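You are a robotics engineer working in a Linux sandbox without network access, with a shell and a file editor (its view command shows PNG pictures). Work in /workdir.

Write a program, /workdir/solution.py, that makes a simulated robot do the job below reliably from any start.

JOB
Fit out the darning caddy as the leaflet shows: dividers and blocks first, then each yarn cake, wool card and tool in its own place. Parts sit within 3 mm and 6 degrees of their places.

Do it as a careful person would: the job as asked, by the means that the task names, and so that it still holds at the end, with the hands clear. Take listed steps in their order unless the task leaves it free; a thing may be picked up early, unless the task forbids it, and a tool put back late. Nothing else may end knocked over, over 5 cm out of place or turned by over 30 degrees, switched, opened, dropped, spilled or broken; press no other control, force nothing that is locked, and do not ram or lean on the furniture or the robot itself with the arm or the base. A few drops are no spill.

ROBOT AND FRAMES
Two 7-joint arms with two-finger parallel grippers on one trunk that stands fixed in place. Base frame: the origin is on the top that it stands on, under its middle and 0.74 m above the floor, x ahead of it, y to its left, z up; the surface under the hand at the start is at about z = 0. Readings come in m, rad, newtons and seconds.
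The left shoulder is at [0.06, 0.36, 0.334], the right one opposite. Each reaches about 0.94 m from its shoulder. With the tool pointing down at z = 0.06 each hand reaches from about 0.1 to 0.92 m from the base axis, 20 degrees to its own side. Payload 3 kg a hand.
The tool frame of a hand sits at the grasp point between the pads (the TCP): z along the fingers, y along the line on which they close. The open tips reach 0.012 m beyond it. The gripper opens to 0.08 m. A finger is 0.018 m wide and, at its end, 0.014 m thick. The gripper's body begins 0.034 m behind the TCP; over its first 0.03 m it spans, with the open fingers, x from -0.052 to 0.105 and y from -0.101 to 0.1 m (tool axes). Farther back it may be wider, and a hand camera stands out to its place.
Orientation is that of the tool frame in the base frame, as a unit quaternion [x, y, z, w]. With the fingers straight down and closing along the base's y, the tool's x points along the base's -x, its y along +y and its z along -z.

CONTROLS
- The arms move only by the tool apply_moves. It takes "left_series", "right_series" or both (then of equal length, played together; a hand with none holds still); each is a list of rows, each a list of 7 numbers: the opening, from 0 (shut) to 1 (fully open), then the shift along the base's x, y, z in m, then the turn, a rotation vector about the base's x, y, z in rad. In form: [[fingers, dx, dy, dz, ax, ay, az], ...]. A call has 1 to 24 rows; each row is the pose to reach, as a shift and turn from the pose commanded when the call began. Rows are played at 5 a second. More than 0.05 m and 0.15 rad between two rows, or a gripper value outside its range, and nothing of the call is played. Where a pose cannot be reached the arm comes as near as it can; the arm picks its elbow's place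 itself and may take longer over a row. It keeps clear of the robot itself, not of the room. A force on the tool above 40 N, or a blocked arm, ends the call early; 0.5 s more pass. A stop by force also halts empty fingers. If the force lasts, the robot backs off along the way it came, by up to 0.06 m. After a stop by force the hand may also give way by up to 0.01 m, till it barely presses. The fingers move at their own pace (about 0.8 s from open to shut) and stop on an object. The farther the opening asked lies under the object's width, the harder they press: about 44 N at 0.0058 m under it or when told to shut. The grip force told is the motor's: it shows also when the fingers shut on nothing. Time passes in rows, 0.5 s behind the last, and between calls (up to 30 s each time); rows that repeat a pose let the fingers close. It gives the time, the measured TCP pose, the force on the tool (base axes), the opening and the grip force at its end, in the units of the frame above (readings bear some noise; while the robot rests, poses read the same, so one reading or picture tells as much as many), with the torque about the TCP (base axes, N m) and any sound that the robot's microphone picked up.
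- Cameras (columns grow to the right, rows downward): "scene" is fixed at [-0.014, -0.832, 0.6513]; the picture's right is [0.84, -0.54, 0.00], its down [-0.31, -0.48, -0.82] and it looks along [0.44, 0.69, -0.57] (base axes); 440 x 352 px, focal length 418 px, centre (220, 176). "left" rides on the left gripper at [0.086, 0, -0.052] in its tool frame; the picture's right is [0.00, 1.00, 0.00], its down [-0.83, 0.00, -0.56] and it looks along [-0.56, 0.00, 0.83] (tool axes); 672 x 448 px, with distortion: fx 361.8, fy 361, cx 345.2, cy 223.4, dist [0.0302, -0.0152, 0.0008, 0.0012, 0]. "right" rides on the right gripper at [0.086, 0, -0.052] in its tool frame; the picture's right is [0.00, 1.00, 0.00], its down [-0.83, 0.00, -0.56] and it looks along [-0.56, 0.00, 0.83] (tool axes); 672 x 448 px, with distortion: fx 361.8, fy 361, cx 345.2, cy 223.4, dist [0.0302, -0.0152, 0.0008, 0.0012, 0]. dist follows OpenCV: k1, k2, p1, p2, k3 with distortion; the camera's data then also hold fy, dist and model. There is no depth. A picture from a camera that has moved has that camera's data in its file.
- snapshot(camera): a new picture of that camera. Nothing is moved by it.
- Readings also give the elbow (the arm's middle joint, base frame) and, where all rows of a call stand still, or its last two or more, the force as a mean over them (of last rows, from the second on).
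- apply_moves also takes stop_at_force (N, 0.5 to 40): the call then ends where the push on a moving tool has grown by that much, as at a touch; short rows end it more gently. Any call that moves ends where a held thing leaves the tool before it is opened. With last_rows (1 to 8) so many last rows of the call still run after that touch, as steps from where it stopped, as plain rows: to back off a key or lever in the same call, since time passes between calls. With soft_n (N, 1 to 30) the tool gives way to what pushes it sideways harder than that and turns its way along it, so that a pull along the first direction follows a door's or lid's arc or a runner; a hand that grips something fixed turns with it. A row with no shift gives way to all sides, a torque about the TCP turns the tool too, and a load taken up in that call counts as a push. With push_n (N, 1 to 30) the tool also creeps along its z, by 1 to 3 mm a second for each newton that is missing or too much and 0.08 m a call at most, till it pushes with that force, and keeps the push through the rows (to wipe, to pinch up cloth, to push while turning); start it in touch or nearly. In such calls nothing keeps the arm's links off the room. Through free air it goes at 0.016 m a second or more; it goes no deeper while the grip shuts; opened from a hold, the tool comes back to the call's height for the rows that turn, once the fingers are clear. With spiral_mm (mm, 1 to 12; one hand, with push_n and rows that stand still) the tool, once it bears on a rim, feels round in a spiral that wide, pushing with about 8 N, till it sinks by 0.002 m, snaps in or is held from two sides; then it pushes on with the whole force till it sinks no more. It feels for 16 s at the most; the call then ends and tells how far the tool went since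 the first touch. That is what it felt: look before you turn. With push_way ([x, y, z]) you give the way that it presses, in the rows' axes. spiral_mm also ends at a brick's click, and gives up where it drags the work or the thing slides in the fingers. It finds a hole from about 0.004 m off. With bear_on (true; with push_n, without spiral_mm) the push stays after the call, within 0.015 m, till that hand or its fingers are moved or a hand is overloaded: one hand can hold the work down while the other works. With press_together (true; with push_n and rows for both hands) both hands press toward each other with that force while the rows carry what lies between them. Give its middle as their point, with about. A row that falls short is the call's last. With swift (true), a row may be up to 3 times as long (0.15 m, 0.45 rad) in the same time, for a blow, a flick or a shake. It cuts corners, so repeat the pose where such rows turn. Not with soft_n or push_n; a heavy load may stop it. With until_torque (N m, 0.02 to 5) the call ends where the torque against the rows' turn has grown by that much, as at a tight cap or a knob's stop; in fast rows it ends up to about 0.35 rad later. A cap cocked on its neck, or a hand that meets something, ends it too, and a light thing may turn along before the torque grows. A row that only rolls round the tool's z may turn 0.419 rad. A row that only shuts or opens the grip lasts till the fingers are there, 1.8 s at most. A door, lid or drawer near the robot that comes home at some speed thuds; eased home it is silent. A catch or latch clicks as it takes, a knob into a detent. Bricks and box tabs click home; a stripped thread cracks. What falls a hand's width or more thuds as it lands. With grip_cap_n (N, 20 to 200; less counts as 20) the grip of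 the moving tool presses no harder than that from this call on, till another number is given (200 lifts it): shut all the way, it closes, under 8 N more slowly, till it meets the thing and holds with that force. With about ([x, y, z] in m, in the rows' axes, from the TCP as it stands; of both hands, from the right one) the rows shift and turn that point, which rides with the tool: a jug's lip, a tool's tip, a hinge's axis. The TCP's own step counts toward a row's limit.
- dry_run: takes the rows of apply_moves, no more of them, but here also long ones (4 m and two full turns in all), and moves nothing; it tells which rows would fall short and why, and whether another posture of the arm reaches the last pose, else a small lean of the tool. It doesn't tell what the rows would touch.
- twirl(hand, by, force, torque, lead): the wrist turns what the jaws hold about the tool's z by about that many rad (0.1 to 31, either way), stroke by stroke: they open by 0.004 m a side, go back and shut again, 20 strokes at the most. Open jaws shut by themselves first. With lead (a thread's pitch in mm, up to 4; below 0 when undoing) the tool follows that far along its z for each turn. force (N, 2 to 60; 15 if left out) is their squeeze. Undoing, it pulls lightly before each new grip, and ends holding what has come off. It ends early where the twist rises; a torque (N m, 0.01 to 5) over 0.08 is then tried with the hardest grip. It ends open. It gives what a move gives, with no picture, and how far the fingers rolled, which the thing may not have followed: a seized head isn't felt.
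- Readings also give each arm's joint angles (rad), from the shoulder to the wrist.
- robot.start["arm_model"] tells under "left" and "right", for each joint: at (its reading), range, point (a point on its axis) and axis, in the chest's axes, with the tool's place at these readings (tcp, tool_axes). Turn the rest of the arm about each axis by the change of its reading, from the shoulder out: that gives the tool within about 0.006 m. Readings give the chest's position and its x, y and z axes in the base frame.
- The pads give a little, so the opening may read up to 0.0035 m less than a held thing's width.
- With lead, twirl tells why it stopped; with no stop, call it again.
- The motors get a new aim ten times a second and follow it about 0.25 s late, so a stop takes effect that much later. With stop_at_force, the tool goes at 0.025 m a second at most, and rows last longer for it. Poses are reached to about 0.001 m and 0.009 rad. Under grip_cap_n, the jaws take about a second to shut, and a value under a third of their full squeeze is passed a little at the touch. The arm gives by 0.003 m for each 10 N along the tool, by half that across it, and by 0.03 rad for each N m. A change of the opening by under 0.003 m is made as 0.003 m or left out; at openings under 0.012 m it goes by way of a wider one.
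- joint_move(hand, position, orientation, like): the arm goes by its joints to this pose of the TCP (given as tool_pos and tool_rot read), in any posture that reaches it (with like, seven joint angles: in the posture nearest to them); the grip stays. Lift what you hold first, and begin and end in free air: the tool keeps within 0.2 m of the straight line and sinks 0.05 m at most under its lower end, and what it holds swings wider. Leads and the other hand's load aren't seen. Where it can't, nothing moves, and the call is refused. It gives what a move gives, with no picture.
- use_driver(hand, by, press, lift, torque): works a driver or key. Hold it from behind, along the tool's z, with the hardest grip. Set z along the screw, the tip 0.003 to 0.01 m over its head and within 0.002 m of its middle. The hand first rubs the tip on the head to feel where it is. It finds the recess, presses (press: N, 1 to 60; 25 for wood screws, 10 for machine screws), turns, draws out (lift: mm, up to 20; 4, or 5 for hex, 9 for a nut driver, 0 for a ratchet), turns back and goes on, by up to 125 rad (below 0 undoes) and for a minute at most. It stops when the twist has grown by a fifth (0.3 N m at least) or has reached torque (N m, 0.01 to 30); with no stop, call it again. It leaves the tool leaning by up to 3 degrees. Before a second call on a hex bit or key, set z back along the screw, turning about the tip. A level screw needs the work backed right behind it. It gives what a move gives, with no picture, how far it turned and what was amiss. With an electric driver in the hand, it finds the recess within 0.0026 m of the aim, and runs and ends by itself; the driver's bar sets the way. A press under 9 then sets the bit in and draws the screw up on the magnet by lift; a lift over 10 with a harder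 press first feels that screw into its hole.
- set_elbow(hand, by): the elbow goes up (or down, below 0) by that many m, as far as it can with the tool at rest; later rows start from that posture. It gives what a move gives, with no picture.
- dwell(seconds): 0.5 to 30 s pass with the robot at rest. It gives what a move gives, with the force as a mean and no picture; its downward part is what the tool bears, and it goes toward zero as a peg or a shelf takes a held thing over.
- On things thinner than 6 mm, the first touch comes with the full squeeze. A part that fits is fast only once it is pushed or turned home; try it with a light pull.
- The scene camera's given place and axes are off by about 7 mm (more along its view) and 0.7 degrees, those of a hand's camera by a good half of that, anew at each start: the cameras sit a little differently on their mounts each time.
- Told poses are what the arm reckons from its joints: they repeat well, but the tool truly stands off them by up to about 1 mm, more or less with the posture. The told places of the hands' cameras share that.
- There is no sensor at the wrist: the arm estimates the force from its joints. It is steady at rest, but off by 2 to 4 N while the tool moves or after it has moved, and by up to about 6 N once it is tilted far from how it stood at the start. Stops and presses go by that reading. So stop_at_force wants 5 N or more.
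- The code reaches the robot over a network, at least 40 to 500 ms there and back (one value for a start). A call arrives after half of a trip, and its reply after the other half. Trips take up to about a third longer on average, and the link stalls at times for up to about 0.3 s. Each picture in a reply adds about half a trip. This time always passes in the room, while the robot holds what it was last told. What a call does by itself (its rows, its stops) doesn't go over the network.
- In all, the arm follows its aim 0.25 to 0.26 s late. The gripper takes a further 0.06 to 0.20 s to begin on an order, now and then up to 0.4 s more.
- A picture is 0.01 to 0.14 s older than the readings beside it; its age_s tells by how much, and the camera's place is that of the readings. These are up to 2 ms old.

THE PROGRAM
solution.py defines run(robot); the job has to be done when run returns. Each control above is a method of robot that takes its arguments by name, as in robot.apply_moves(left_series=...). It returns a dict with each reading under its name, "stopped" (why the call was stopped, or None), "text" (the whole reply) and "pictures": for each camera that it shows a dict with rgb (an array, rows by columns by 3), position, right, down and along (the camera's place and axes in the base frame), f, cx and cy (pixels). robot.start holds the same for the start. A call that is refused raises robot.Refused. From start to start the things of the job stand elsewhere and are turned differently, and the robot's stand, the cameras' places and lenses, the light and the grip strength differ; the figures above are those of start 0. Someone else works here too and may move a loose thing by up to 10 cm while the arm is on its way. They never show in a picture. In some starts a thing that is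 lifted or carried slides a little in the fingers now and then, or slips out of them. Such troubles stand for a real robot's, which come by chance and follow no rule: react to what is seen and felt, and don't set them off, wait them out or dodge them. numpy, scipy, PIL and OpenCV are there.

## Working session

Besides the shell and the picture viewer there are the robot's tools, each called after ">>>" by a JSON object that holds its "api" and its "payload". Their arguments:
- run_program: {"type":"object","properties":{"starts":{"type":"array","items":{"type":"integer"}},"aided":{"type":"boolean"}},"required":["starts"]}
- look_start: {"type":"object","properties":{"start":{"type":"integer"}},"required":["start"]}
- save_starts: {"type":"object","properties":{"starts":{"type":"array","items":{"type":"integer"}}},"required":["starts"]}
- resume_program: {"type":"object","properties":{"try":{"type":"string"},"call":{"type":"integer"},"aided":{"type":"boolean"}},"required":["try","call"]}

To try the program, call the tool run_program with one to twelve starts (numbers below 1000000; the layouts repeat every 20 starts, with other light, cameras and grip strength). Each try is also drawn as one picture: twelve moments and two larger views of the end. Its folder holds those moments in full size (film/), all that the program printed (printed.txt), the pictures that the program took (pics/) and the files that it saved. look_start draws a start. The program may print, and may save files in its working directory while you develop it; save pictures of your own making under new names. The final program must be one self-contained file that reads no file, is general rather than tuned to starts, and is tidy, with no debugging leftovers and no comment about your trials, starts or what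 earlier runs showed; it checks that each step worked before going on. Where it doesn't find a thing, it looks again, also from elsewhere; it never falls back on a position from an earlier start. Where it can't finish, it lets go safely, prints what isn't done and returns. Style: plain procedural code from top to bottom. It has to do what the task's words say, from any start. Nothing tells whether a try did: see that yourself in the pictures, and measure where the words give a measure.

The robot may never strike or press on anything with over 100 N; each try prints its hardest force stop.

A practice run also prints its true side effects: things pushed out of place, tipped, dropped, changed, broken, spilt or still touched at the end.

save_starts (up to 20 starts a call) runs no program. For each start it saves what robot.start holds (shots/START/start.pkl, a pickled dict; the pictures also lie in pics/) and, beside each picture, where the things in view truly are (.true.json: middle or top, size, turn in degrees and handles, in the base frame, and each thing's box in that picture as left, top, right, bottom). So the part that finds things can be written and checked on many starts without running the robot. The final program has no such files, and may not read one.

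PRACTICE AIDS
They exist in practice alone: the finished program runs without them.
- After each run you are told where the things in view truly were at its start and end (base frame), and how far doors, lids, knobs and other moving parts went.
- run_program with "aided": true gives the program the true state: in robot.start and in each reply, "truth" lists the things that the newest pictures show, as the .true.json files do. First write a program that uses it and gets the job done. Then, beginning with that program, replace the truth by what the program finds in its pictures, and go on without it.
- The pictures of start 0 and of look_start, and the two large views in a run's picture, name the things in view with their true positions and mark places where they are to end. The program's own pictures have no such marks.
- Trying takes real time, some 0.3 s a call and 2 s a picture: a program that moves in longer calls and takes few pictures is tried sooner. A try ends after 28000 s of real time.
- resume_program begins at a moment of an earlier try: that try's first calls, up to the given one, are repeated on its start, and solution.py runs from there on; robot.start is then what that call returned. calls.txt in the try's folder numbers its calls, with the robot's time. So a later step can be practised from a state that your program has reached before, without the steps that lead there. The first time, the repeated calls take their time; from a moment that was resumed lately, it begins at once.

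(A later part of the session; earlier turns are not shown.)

```bash
cd /workdir; for r in 104 110 113 117 119 115; do echo == $r; grep -A32 "mislead caddy" runs/029_start$r/trace.txt | grep -v "joints\|dry_run\|NOTE both\|rim \|took op" | cut -c1-190 | head -20; done; echo; grep -h "caddy check" runs/029_*/trace.txt | awk '{print $NF}' | sort -n | tr '\n' ' '
```

```text
== 104
[135 252s] NOTE mislead caddy [-11.0, -9.0, 0.0, 0.0, 0.0, -8.0]
[139 261s] PLAN right short divider [337.7 310.1 13.0 yaw 90.1 tilt 0.1] right cost 2.0 open 28.0 rel 18.0 drop 0 final True grip [-17.0, 0.0, 32.0] pitch 0 take [710.0, 67.0, 45.0, -22.0, 0
[142 265s]   still right short divider True [337.7 311.2 12.8 yaw 90.1 tilt 0.1] v38 s=0.85
[149 280s]   caddy check 0.25
[149 280s] PRINT Trouble with the right short divider: the caddy is not where it was.
[164 308s] NOTE again right short divider True [356.0, -646.0, 343.0] tilt 0 
[170 327s]   caddy check 0.26
[170 327s] PRINT Trouble with the right short divider: the caddy is not where it was.
[185 355s] NOTE again right short divider True [356.0, -646.0, 343.0] tilt 0 
[191 373s]   caddy check 0.27
[191 373s] PRINT Trouble with the right short divider: the caddy is not where it was.
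[195 382s]   grasp v50 s=0.81 moved [0.8, 2.2, 0.5] [-0.0, -0.7, -0.0]
[197 389s]   reply apply_moves stopped in row 21 (right hand): the force on the tool changed by as much as was asked; the commanded pose now lies on the row's line, as far along as the tool 
[229 448s]   find right short divider True [340.5 307.7 13.0 yaw 90.3 tilt 2.5] 0.90 v 51 8
[241 471s]   find right short divider True [341.0 308.1 13.7 yaw 90.1 tilt 3.4] 0.88 v 59 3
[241 471s] NOTE confirm right short divider True [340.0, 308.0, 39.0] tilt 3 
[241 471s] NOTE again right short divider True [340.0, 308.0, 39.0] tilt 3 
[248 499s] PLAN right short divider [341.0 308.1 13.7 yaw 90.1 tilt 3.4] left cost 2.5 open 49.0 rel 39.0 drop 0 final True grip [0.0, 0.0, 47.0] pitch 20 take [285.0, -10.0, 61.0, 56.0, -0.
[251 505s]   still right short divider True [340.9 308.1 13.8 yaw 90.1 tilt 3.6] v62 s=0.86
[258 519s]   caddy check 0.27
== 110
[574 1165s] NOTE mislead caddy [4.0, 28.0, 0.0, 0.0, 0.0, -4.0]
[576 1165s] PLAN yellow cake [457.6 350.2 9.0 yaw 34.2 tilt 0.1] left cost 1.0 open 73.0 rel 63.0 drop 0 final True grip [0.0, 0.0, 44.5] pitch 0 take [398.0, -1.0, 53.0, -2.0, -0.0, 0.0] le
[579 1194s]   still yellow cake False [457.6 350.2 9.0 yaw 34.2 tilt 0.1] v153 s=0.03
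[579 1194s] PRINT Trouble with the yellow cake: the yellow cake is not where it was.
[590 1215s]   reply apply_moves left hand out of reach, approached as far as the arm can: row 7 (row 7: the arm would meet the other arm; short by 0.023 m and 0.0 rad)
[612 1265s]   find yellow cake True [446.5 331.1 8.9 yaw -0.2 tilt 0.1] 0.87 v 154 8
[624 1291s]   find yellow cake True [446.5 331.1 8.9 yaw -91.3 tilt 0.1] 0.92 v 162 3
[624 1291s] NOTE confirm yellow cake True [446.0, 331.0, 33.0] tilt 0 
[624 1291s] NOTE again yellow cake True [446.0, 331.0, 33.0] tilt 0 
[628 1327s] PLAN yellow cake [446.5 331.1 8.9 yaw -91.3 tilt 0.1] left cost 1.9 open 73.0 rel 53.0 drop 0 final True grip [0.0, 0.0, 44.5] pitch 0 take [388.0, -4.0, 53.0, 3.0, 0.0, 0.0] lea
[631 1334s]   still yellow cake True [447.0 331.1 8.9 yaw -92.3 tilt 0.2] v165 s=0.70
[638 1348s]   caddy check 0.28
[638 1348s] PRINT Trouble with the yellow cake: the caddy is not where it was.
[654 1380s] NOTE again yellow cake True [340.0, 640.0, 329.0] tilt 0 
[660 1399s]   caddy check 0.32
[660 1399s] PRINT Trouble with the yellow cake: the caddy is not where it was.
[664 1408s]   grasp v172 s=0.74 moved [0.6, 1.4, -1.1] [0.9, -0.8, 0.0]
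[667 1417s]   reply apply_moves stopped in row 5 (left hand): the force on the tool changed by as much as was asked; the commanded pose now lies on the row's line, as far along as the tool g
[697 1470s]   find yellow cake True [445.4 332.3 8.9 yaw 111.3 tilt 0.0] 0.88 v 173 8
[709 1498s]   find yellow cake True [445.5 332.6 9.0 yaw 0.1 tilt 0.0] 0.94 v 181 3
== 113
[177 321s] NOTE mislead caddy [-16.0, -17.0, 0.0, 0.0, 0.0, -5.0]
[182 331s] PLAN slotted block [487.7 105.7 9.0 yaw 57.7 tilt 0.1] left cost 0.9 open 80.0 rel 72.0 drop 0 final True grip [0.0, 0.0, 44.0] pitch 0 take [498.0, -31.0, 53.0, 43.0, -0.0, -0.0]
[185 338s]   still slotted block True [488.4 106.6 9.3 yaw 57.7 tilt 0.2] v51 s=0.91
[185 338s]   find drilled block False   v 51 1
[192 351s]   caddy check 0.22
[192 351s] PRINT Trouble with the slotted block: the caddy is not where it was.
[206 377s]   find drilled block True [507.6 -56.4 9.0 yaw 165.6 tilt 0.0] 0.94 v 53 4
[206 377s] NOTE again slotted block True [340.0, 640.0, 328.0] tilt 0 
[211 396s]   caddy check 0.44
[211 396s] PRINT Trouble with the slotted block: the caddy is not where it was.
[224 420s] NOTE again slotted block True [340.0, 640.0, 328.0] tilt 0 
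[229 436s]   caddy check 0.45
[229 436s] PRINT Trouble with the slotted block: the caddy is not where it was.
[232 442s]   grasp v63 s=0.91 moved [0.6, -0.4, 0.1] [0.0, 0.2, -0.1]
[235 450s]   reply apply_moves stopped in row 4 (left hand): the force on the tool changed by as much as was asked; the commanded pose now lies on the row's line, as far along as the tool go
[265 501s]   find slotted block True [486.4 105.1 8.8 yaw 57.5 tilt 0.0] 0.90 v 64 8
[280 536s]   find slotted block True [486.7 105.6 9.1 yaw -122.4 tilt 0.1] 0.95 v 72 3
[280 536s] NOTE confirm slotted block True [487.0, 106.0, 31.0] tilt 0 
[280 536s] NOTE again slotted block True [487.0, 106.0, 31.0] tilt 0 
[282 536s] PLAN slotted block [486.7 105.6 9.1 yaw -122.4 tilt 0.1] left cost 0.9 open 80.0 rel 72.0 drop 0 final True grip [0.0, 0.0, 44.0] pitch 0 take [497.0, -31.0, 53.0, 43.0, 0.0, 0.0]
== 117
[199 366s] NOTE mislead caddy [15.0, -3.0, 0.0, 0.0, 0.0, -7.0]
[203 376s] PLAN right short divider [252.6 410.6 12.9 yaw 89.9 tilt 0.2] left cost 3.6 open 49.0 rel 39.0 drop 0 final True grip [0.0, 0.0, 47.0] pitch 40 take [199.0, 15.0, 60.0, 30.0, -0.0
[206 381s]   still right short divider True [252.7 410.4 12.5 yaw 90.0 tilt 0.2] v58 s=0.88
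[213 395s]   caddy check 0.57
[219 397s]   watcher [340.0, -640.0, 350.0] [-20.0, 0.0, 0.0]
[221 397s]   grasp v61 s=0.81 moved [0.4, 0.3, 0.2] [-0.0, -0.3, 0.1]
[221 397s]   meas v61 s=0.81 dx=0.12 dy=[-0.27, -0.51] z=[52.0, 52.3] tilt=0.4 F=[-1.5, -0.9, 2.9] lag=[-0.2, -0.5, -0.2] op=25.5 cad=[315.2, 119.7, 9.1],-0.05 gr=[-0.2, -0.3, 46.8]
[226 404s]   meas v63 s=0.81 dx=-0.09 dy=[-0.66, -0.06] z=[33.6, 33.6] tilt=0.2 F=[-1.2, -0.9, 1.5] lag=[-0.2, -0.3, 0.6] op=25.5 cad=[315.1, 119.8, 9.3],-0.01 gr=[-0.2, -0.4, 46.8]
[230 408s]   meas v65 s=0.80 dx=0.44 dy=[0.79, 0.29] z=[32.4, 32.3] tilt=0.1 F=[-1.4, -2.4, 2.2] lag=[0.3, 0.4, 0.1] op=25.5 cad=[315.1, 119.7, 9.3],-0.01 gr=[-0.3, -0.2, 46.9]
[234 412s]   meas v67 s=0.82 dx=-0.47 dy=[-0.69, -0.44] z=[33.3, 33.1] tilt=0.1 F=[-0.2, -0.8, 2.5] lag=[-0.1, -0.1, 0.4] op=25.5 cad=[315.1, 119.7, 9.3],-0.01 gr=[-0.2, -0.1, 47.0]
[238 415s]   meas v69 s=0.81 dx=0.25 dy=[0.14, 0.13] z=[33.1, 33.1] tilt=0.1 F=[-0.7, -3.1, 2.1] lag=[0.4, -0.1, 0.1] op=25.5 cad=[315.4, 119.8, 9.3],-0.02 gr=[-0.3, -0.5, 46.7]
[242 419s]   meas v71 s=0.77 dx=0.69 dy=[-0.63, -0.3] z=[27.6, 29.0] tilt=0.7 F=[-2.7, -0.2, 6.5] lag=[0.1, -0.5, 1.5] op=25.5 cad=[315.3, 120.0, 9.1],0.01 gr=[-0.5, -0.6, 47.0]
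[242 419s]   wiggle 1.0
[246 426s]   meas v73 s=0.77 dx=0.87 dy=[-0.27, -0.02] z=[27.6, 28.8] tilt=0.6 F=[-1.4, -1.2, 5.4] lag=[0.3, -0.2, 1.4] op=25.5 cad=[315.3, 119.9, 9.1],0.01 gr=[-0.6, -0.6, 47.0]
[247 428s]   reply apply_moves stopped in row 3 (left hand): the force on the tool changed by as much as was asked; the commanded pose now lies on the row's line, as far along as the tool go
[248 429s]   wiggle 1.0
[252 436s]   meas v75 s=0.81 dx=1.55 dy=[-0.51, -0.29] z=[25.8, 28.3] tilt=1.1 F=[-2.4, 0.6, 9.3] lag=[0.0, -0.3, 1.6] op=25.5 cad=[315.2, 119.8, 9.3],0.03 gr=[-0.9, -0.7, 46.6]
[253 437s]   reply apply_moves stopped in row 3 (left hand): the force on the tool changed by as much as was asked; the commanded pose now lies on the row's line, as far along as the tool go
[254 439s]   wiggle 1.6
[258 445s]   meas v77 s=0.77 dx=2.05 dy=[-0.46, 0.0] z=[24.9, 28.5] tilt=1.6 F=[-3.5, -2.9, 8.0] lag=[0.8, 0.5, 1.9] op=25.5 cad=[315.4, 119.9, 9.3],-0.00 gr=[-0.9, -0.8, 46.6]
== 119
[493 977s] NOTE mislead caddy [16.0, -0.0, 0.0, 0.0, 0.0, 6.0]
[497 1008s] PLAN red cake [448.6 115.9 9.0 yaw 3.2 tilt 0.0] left cost 2.3 open 73.0 rel 53.0 drop 0 final True grip [0.0, 0.0, 44.5] pitch 0 take [459.0, -32.0, 54.0, -2.0, 0.0, 0.0] leave 
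[500 1014s]   still red cake True [449.2 115.3 8.4 yaw 3.6 tilt 0.4] v130 s=0.76
[507 1028s]   caddy check 0.24
[507 1028s] PRINT Trouble with the red cake: the caddy is not where it was.
[522 1057s] NOTE again red cake True [339.0, 640.0, 329.0] tilt 0 
[528 1076s]   caddy check 0.53
[537 1089s]   watcher [463.0, -156.0, 203.0] [78.0, 0.0, -25.0]
[539 1089s]   grasp v138 s=0.60 moved [0.6, -2.0, -10.0] [-1.8, -0.5, 0.1]
[539 1089s]   meas v138 s=0.63 dx=0.85 dy=[-0.6, -0.61] z=[36.2, 35.9] tilt=1.7 F=[1.4, 0.8, -0.2] lag=[-0.7, 0.5, -0.2] op=46.6 cad=[314.3, -30.0, 9.4],-0.28 gr=[-0.2, -0.3, 55.3]
[544 1095s]   meas v140 s=0.62 dx=-0.29 dy=[0.11, 0.11] z=[28.0, 28.0] tilt=0.2 F=[0.3, -2.3, 1.9] lag=[-0.4, 0.6, -0.3] op=46.6 cad=[314.7, -30.1, 9.5],-0.30 gr=[-0.1, -0.3, 55.2]
[548 1100s]   meas v142 s=0.59 dx=-2.79 dy=[0.62, 0.62] z=[24.8, 24.7] tilt=0.5 F=[-5.9, 0.5, 8.8] lag=[-2.5, -0.6, 2.6] op=46.6 cad=[314.7, -30.2, 9.4],-0.25 gr=[-0.1, -0.2, 55.4]
[548 1100s]   wiggle 1.0
[552 1108s]   meas v144 s=0.56 dx=-1.29 dy=[1.91, 1.91] z=[21.7, 21.7] tilt=0.5 F=[-0.4, -0.6, 1.1] lag=[-1.4, 1.0, -0.8] op=46.6 cad=[314.6, -30.1, 9.2],0.13 gr=[-0.1, -0.5, 55.1]
[553 1112s]   sunk True 0 1.2 F [-3.3, -0.7, 2.2]
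[559 1118s]   meas v146 s=0.69 dx=-3.87 dy=[-0.09, -0.09] z=[-0.3, -0.2] tilt=0.5 F=[0.0, -0.5, 0.5] lag=[-0.8, 1.1, -0.1] op=52.6 cad=[314.7, -30.2, 9.0],0.33
[559 1118s] PRINT Trouble with the red cake: neither hand can take the red cake as it lies.
[561 1137s]   reply apply_moves left hand out of reach, approached as far as the arm can: row 2 (row 2: the arm would meet the other arm; short by 0.017 m and 0.017 rad)
[592 1198s]   find red cake True [343.0 -90.2 15.8 yaw -166.1 tilt 1.1] 0.60 v 148 8
[604 1221s]   find red cake True [320.8 -78.2 24.5 yaw -4.1 tilt 40.9] 0.57 v 156 3
== 115
[303 672s] NOTE mislead caddy [-50.0, -11.0, 0.0, 0.0, 0.0, -2.0]
[306 699s] PLAN teal cake [517.1 233.5 9.0 yaw -36.6 tilt 0.0] left cost 1.0 open 73.0 rel 63.0 drop 0 final True grip [0.0, 0.0, 44.5] pitch 0 take [474.0, -15.0, 53.0, 1.0, 0.0, 0.0] leave
[309 706s]   still teal cake False [517.1 233.5 9.0 yaw -36.6 tilt 0.0] v83 s=0.01
[309 706s] PRINT Trouble with the teal cake: the teal cake is not where it was.
[337 768s]   find teal cake True [478.7 234.6 9.0 yaw -178.1 tilt 0.0] 0.89 v 84 8
[349 799s]   find teal cake True [478.5 235.0 9.1 yaw 3.7 tilt 0.1] 0.93 v 92 3
[349 799s] NOTE confirm teal cake True [479.0, 235.0, 33.0] tilt 0 
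[349 799s] NOTE again teal cake True [479.0, 235.0, 33.0] tilt 0 
[353 834s] PLAN teal cake [478.5 235.0 9.1 yaw 3.7 tilt 0.1] left cost 1.0 open 73.0 rel 63.0 drop 0 final True grip [0.0, 0.0, 44.5] pitch 0 take [437.0, -17.0, 54.0, -2.0, -0.0, -0.0] leav
[356 842s]   still teal cake True [478.7 234.3 8.9 yaw 4.6 tilt 0.2] v95 s=0.71
[363 859s]   caddy check 0.18
[363 859s] PRINT Trouble with the teal cake: the caddy is not where it was.
[378 895s]   find caddy True [356.1 -29.4 9.1 yaw 0.1 tilt 0.0] 0.89 v 97 4
[378 895s] NOTE again teal cake True [340.0, 640.0, 329.0] tilt 0 
[384 918s]   caddy check 0.80
[389 932s]   watcher [385.0, -218.0, 236.0] [21.0, 0.0, -25.0]
[391 932s]   grasp v103 s=0.65 moved [0.6, -0.3, 0.7] [-1.2, -0.7, 0.1]
[391 932s]   meas v103 s=0.65 dx=0.59 dy=[-0.47, -0.47] z=[48.0, 47.8] tilt=1.4 F=[0.5, -2.0, -1.3] lag=[-0.3, 0.0, 0.3] op=47.4 cad=[354.1, -30.3, 8.9],0.07 gr=[-0.1, -0.7, 43.8]
[396 941s]   meas v105 s=0.57 dx=-0.48 dy=[0.1, 0.1] z=[28.3, 28.4] tilt=0.2 F=[0.3, -1.7, 0.0] lag=[0.4, 0.1, 0.2] op=47.4 cad=[354.4, -30.2, 8.8],0.07 gr=[0.3, -0.6, 43.6]
[400 948s]   meas v107 s=0.61 dx=0.29 dy=[-0.93, -0.93] z=[19.4, 19.4] tilt=0.7 F=[-0.5, -2.2, -0.9] lag=[-0.4, -0.3, -0.1] op=47.4 cad=[354.2, -30.2, 9.0],0.10 gr=[0.5, -0.7, 45.8]

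0.18 0.22 0.24 0.25 0.26 0.27 0.27 0.28 0.28 0.30 0.31 0.32 0.32 0.32 0.43 0.43 0.44 0.44 0.45 0.53 0.54 0.56 0.57 0.58 0.60 0.60 0.61 0.61 0.70 0.70 0.70 0.71 0.72 0.74 0.76 0.77 0.78 0.78 0.79 0.79 0.79 0.80 0.80 0.80 0.80 0.80 0.81 0.82 0.82 0.82 0.83 0.83 0.83 0.83 0.83 0.83 0.84 0.84 0.85 0.85 0.86 0.86 0.86 0.86 0.86 0.87 0.87 0.87 0.87 0.87 0.87 0.88 0.88 0.88 0.88 0.88 0.88 0.88 0.88 0.88 0.89 0.89 0.89 0.89 0.89 0.90 0.90 0.90 0.90 0.90 0.91 0.93 0.94 
```

```bash
cd /workdir && ls && wc -l src/*.py && cat src/p4_survey.py
```

```text
_all.py
build.py
c1.py
c2.py
cal4.pkl
cal4b.pkl
collect.py
drop.py
ds.py
ed.py
exlib.txt
fin.py
first5.py
j1.py
keep.pkl
late.py
lib.py
lim2.py
m1.py
m2.py
m3.py
m4.py
m5.py
meas.py
mont.py
pics
runs
shift.py
shots
solution.py
src
src_bak1
src_bak2
src_bak3
start0
sv.py
t1.py
t2.py
t3.py
t4.py
t5.py
t6.py
t7.py
t8.py
t9.py
tr.py
v
    92 src/dev.py
   309 src/p1_shapes.py
   543 src/p2_vision.py
   312 src/p3_motion.py
   246 src/p4_survey.py
   595 src/p5_job.py
  2097 total


# ---------------------------------------------------------------- finding the things

# How far a pose may be off: along x, y, z and about them.
LEVEL_PLAY = (3, 3, 0.5, 0.15, 0.15, 2)
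STANDING_PLAY = (2, 2, 0.5, 1.5, 1.5, 3)
LOOSE_PLAY = (3, 3, 4, 8, 8, 8)
UNCALIBRATED_PLAY = (3, 3, 6, 0.6, 0.6, 1.5)

# Where the left camera takes overviews; the right one takes them opposite.
IN_A_ROW = ((375, 430), (375, 220), (375, 0))
STAGGERED = ((410, 500), (320, 290), (460, 150), (330, 30))

TABLE = ((450, 0), (300, 640))      # the middle of the area that is searched, and how far it spans from there
UPRIGHT = (0, 0, 0)
STAND_FLOOR = 13.0
LEDGES = (6, 25, 45, 63)      # about the heights of the board, the stands, the caddy's rim and what is in the caddy
# The support that leaves no doubt about a part.
CERTAIN = {"cake": 0.6, "mushroom": 0.66, "card": 0.6, "tool": 0.45, "needle case": 0.5,
           **dict.fromkeys(("long divider", "short divider", "slotted block", "drilled block"), 0.72)}


def tilt_of(name):
    return angle_between(WORLD[name][:3, 2], UP)


def is_lying(frame):
    return frame[2, 2] < 0.65


def fallen_tilts(name):
    if KIND[name] in ROUND:
        return [(0, 102 if KIND[name] == "mushroom" else 90, 0)]
    if KIND[name] in FLAT:
        return [(90, 0, 0), (0, 90, 0)][:1 + (KIND[name] == "card")]
    return [(90, 0, 0), (0, 90, 0), (180, 0, 0)]


def ground(views, name):
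    """Set a loose part level on the floor if it nearly is so. A lying cake is taken to have tipped off the board."""
    frame, middle, score = WORLD[name], middle_of(name), support(views, name)
    axes = [UP] if KIND[name] in ROUND else [*np.eye(3), *-np.eye(3)]
    top = frame[:3, :3] @ max(axes, key=lambda axis: frame[2, :3] @ axis)
    level = turned(frame, np.degrees(np.cross(top, UP)), middle)
    gap = carry(level, shape_of(name)["cloud"])[:, 2].min() - floor_under(middle)
    if angle_between(top, UP) < 7 and abs(gap) < 5:
        WORLD[name] = raised(level, -gap)
        if refine(views, name, (2, 2, 0.2, 0.2, 0.2, 3)) < score - 0.15:
            WORLD[name] = frame
    elif KIND[name] == "cake" and is_lying(frame) and "board" in WORLD:
        outward = (carry(inverse(WORLD["board"]), middle) / SHAPES["board"]["half"])[:2] ** 5
        if frame[:2, 2] @ outward < 0:
            WORLD[name] = turned(frame, 180 * frame[:3, 0], middle)


def find(views, name, middle=TABLE[0], span=TABLE[1], fallen=False, least=SURE):
    """Search the views for a thing round a point, and give its support. A fallen part may lie in any way."""
    kind = KIND[name]
    if kind in ("board", "basket", "leaflet"):
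        tilt = (0, -55, 0) if kind == "leaflet" else UPRIGHT
        rests = resting(name, [tilt], [0], range(-12, 13, 2))
        return locate(views, name, [rests], middle, span, (4, 4, 0.3, 0.1, 0.1, 1.5), least)
    if name not in SEAT:
        return locate(views, name, [resting(name, [UPRIGHT], [BOARD_TOP])], middle, span, LEVEL_PLAY, least)
    if kind in IN_STANDS and not fallen:
        return locate(views, name, [resting(name, [UPRIGHT], [STAND_FLOOR])], middle, span, STANDING_PLAY, least)
    tilts = [UPRIGHT] + [(0, 20, 0), *fallen_tilts(name)] * (kind in ROUND)
    if fallen:
        leans = [np.multiply(tilt, share) for tilt in fallen_tilts(name)[:1 + (kind == "card")] for share in (0.25, 0.6)]
        tilts = [UPRIGHT, *fallen_tilts(name), *leans]
    families = [resting(name, [tilt], [floor]) for tilt in tilts for floor in LEDGES[:4 if fallen else 1]]
    if fallen and SEAT[name][0] in ("caddy", *PLACED):
        families.append([pose(-place_of(name)[:3, 3] * (1, 1, 0)) @ place_of(name)])
    score = locate(views, name, families, middle, span, LOOSE_PLAY, least)
    if score:
        ground(views, name)
    return score


def find_caddy(views):
    """Search the views of each camera by themselves, for the two do not agree before they are calibrated."""
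    best = 0
    for side in HANDS:
        best = locate([view for view in views if view["side"] == side], "caddy",
                      [resting("caddy", [UPRIGHT], [BOARD_TOP])], *TABLE, UNCALIBRATED_PLAY, max(best, 0.66)) or best
    return best


def overviews(robot, places):
    """Views from high up: each empty hand takes them on its own side."""
    tool = tool_pose((0, 0, 0), 0, 25)
    return [look_from(robot, side, pose((x, y * OUTWARD[side], 440) - (tool @ hand["mount"])[:3, 3]) @ tool)
            for side, hand in HANDS.items() if not hand["holds"] for x, y in places]


def look_at(robot, side, point, distance, pitch, yaw):
    """A view of a point, from as near the wished yaw as the arm can have it."""
    tools = [tool for tool in viewpoints(side, point, distance, (pitch, pitch + 20)) if strain(side, tool) < 0.9]
    cloud = world_cloud()
    for tool in sorted(tools, key=lambda tool: length(turn_of(tool @ inverse(tool_pose(point, yaw, pitch)))))[:8]:
        if is_free(side, tool, cloud) and reachable(robot, side, route(side, tool)):
            return [look_from(robot, side, tool)]
    return []


def calibrate(views):
    """Find the caddy in each view of one camera by itself, and from that how the camera truly sits on its hand."""
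    yaw = bearing(WORLD["caddy"][:3, 0])
    WORLD["caddy"] = pose((*WORLD["caddy"][:2, 3], BOARD_TOP), yaw * UP)
    known, scores = dict(WORLD), []
    rests = resting("caddy", [UPRIGHT], [BOARD_TOP], yaw + np.arange(-2, 3))
    for view in views:
        locate([view], "caddy", [rests], middle_of("caddy"), (30, 30), UNCALIBRATED_PLAY, SURE)
        scores.append(refine([view], "caddy", (3, 3, 4, 0.5, 0.5, 1)) * (len(seen_skin(view, "caddy")) > 60))
        blame_view(view, "caddy", known)
    trusted = [view for view, score in zip(views, scores) if score > 0.7 * max(scores)]
    fit(trusted, {"caddy": (20, 20, 0.3, 0.1, 0.1, 5)}, exact=(), calibrate=True)
    for view in views:
        view["error"] = np.eye(4)
        view.pop("field", None)
    fit(views, {"caddy": (5, 5, 0.3, 0.1, 0.1, 2)}, exact=(), calibrate=True)


def face_label(views):
    """Turn the caddy's pose so that its x points away from the side that bears the label."""
    paper = []
    for end in (-1, 1):
        points = carry(WORLD["caddy"], lattice([72.1 * end], range(-25, 26, 5), range(14, 27, 4)))
        shares = [0]
        for view in views:
            eye, pixels = camera_of(view)[:3, 3], project(view, points)[0]
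            if end * unit(eye - points[0]) @ WORLD["caddy"][:3, 0] > 0.25 and framed(view, pixels).all():
                colours = sample(view["rgb"], pixels[None])[0] * HANDS[view["side"]]["gains"]
                shares.append(np.median(colours.min(axis=1) / (colours.max(axis=1) + 1)))
        paper.append(max(shares))
    if paper[1] > paper[0] + 0.15 and paper[0] > 0:
        WORLD["caddy"] = WORLD["caddy"] @ spun(180)


def survey(robot):
    """Look the table over, calibrate both cameras on the caddy, and find all things."""
    park_both(robot)
    wide = overviews(robot, IN_A_ROW)
    if not find_caddy(wide):
        wide += overviews(robot, STAGGERED)
        if not find_caddy(wide):
            raise RuntimeError("the caddy is not to be seen")
    find(wide, "leaflet", (680, 0), (200, 450))
    near = [view for side in ("right", "left") for yaw, pitch in ((0, 30), (0, 0), (80, 10), (160, 10))
            for view in look_at(robot, side, middle_of("caddy"), 270, pitch, -yaw * OUTWARD[side])]
    places = []
    for side in HANDS:
        calibrate([view for view in wide + near if view["side"] == side])
        places.append(WORLD["caddy"][:3, 3].copy())
    WORLD["caddy"] = pose((places[0] - places[1]) / 2) @ WORLD["caddy"]
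    fit(wide + near, {"caddy": (0.3, 0.3, 0.3, 0.05, 0.05, 0.1)}, exact=())
    if find(wide, "leaflet", (680, 0), (200, 450)):
        for side in HANDS:
            balance_colours(wide + near, side)
    face_label(near)
    for name in ("board", "card stand", "tool stand"):
        find(wide, name)
    find(wide, "basket", (400, 650), (200, 200))
    for name in ("slotted block", "drilled block", "rack"):
        find(wide + near, name)
    for name in SEAT:
        if name not in WORLD:
            look_for(robot, wide, name, STAGGERED)


def look_closely(robot, point):
    """Views of a point from several sides, by the nearer hand that is free."""
    side = min(HANDS, key=lambda side: (bool(HANDS[side]["holds"]), -OUTWARD[side] * point[1]))
    return [view for yaw in (0, 80, 160) for view in look_at(robot, side, point, 250, 10, -yaw * OUTWARD[side])]


def face_wool(views, name):
    """Turn a card's pose so that the wool is wound nearer to its top than to its foot."""
    evidence = 0
    for view in views:
        low, middle, high = (sample(view["rgb"], project(view, carry(WORLD[name], points))[0][None])[0].mean(axis=0)
                             for z in (19, 31, 43) for points in [lattice(range(-15, 16, 5), [0], [z])])
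        evidence += length(middle - low) - length(middle - high)
    if evidence < 0:
        WORLD[name] = turned(WORLD[name], 180 * WORLD[name][:3, 1], middle_of(name))


def confirm(robot, name):
    """Find a loose part afresh from close by, and forget it if it is not there."""
    views, least = look_closely(robot, middle_of(name)), 0.7 * CERTAIN[KIND[name]]
    if len(views) > 1 and not find(views, name, middle_of(name), (50, 50), fallen=True, least=least):
        del WORLD[name]
    elif KIND[name] == "card" and not carrier_of(name):
        face_wool(views, name)
    return name in WORLD


def look_for(robot, views, name, more_places, wary=False):
    """Find a part in the views at hand, else by closer looks at its stands, else by more overviews."""
    certain = CERTAIN[KIND[name]]
    least = max(SURE, 0.6 * certain)
    near_home = (middle_of("rack"), (60, 60)) if homes_of(name) == ["rack"] else ()
    score = find(views, name, *near_home)
    if score < certain:
        score = find(views, name, fallen=True, least=max(score, least)) or score
    for home in homes_of(name):
        if score < certain:
            closer = look_closely(robot, middle_of(home) + 30 * UP)
            score = find(closer, name, middle_of(home), (110, 110), least=max(score, SURE)) or score
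    if score < certain:
        score = find(views + overviews(robot, more_places), name, fallen=True, least=max(score, least)) or score
    if score and (wary or tilt_of(name) > 7 or score < certain):
        confirm(robot, name)
    return name in WORLD


def in_view(views, name):
    """Whether the views show enough of a thing to tell if it is there."""
    return any(seen and len(seen["points"]) > 25 and len(seen_skin(view, name)) > 25
               for view in views for seen in [seen_edges(view, name)])


def follow_changes(views, names):
    """Look for those of the loose things that the views do not show where they were."""
    for name in names:
        if name in WORLD and name not in PLACED and not holder_of(name) and in_view(views, name):
            known = dict(WORLD)
            gone = support(views, name) < SURE and refine(views, name, STANDING_PLAY) < SURE
            WORLD.update(known)
            if gone:
                find(views, name, middle_of(name), (125, 125), least=1.8 * SURE)


def look_again(robot, name):
    """After a surprise: look the table over, and find the part that is being worked on afresh."""
    views = overviews(robot, STAGGERED)
    if not holder_of(name):
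        WORLD.pop(name, None)
    for stand in STANDS:
        if stand not in WORLD:
            find(views, stand)
        elif polish(views, stand, LEVEL_PLAY) < 0.7:
            find(views, stand, middle_of(stand), (125, 125), least=0.7)
    follow_changes(views, ["caddy", *SEAT])
    return name in WORLD or look_for(robot, views, name, IN_A_ROW, wary=True)
```

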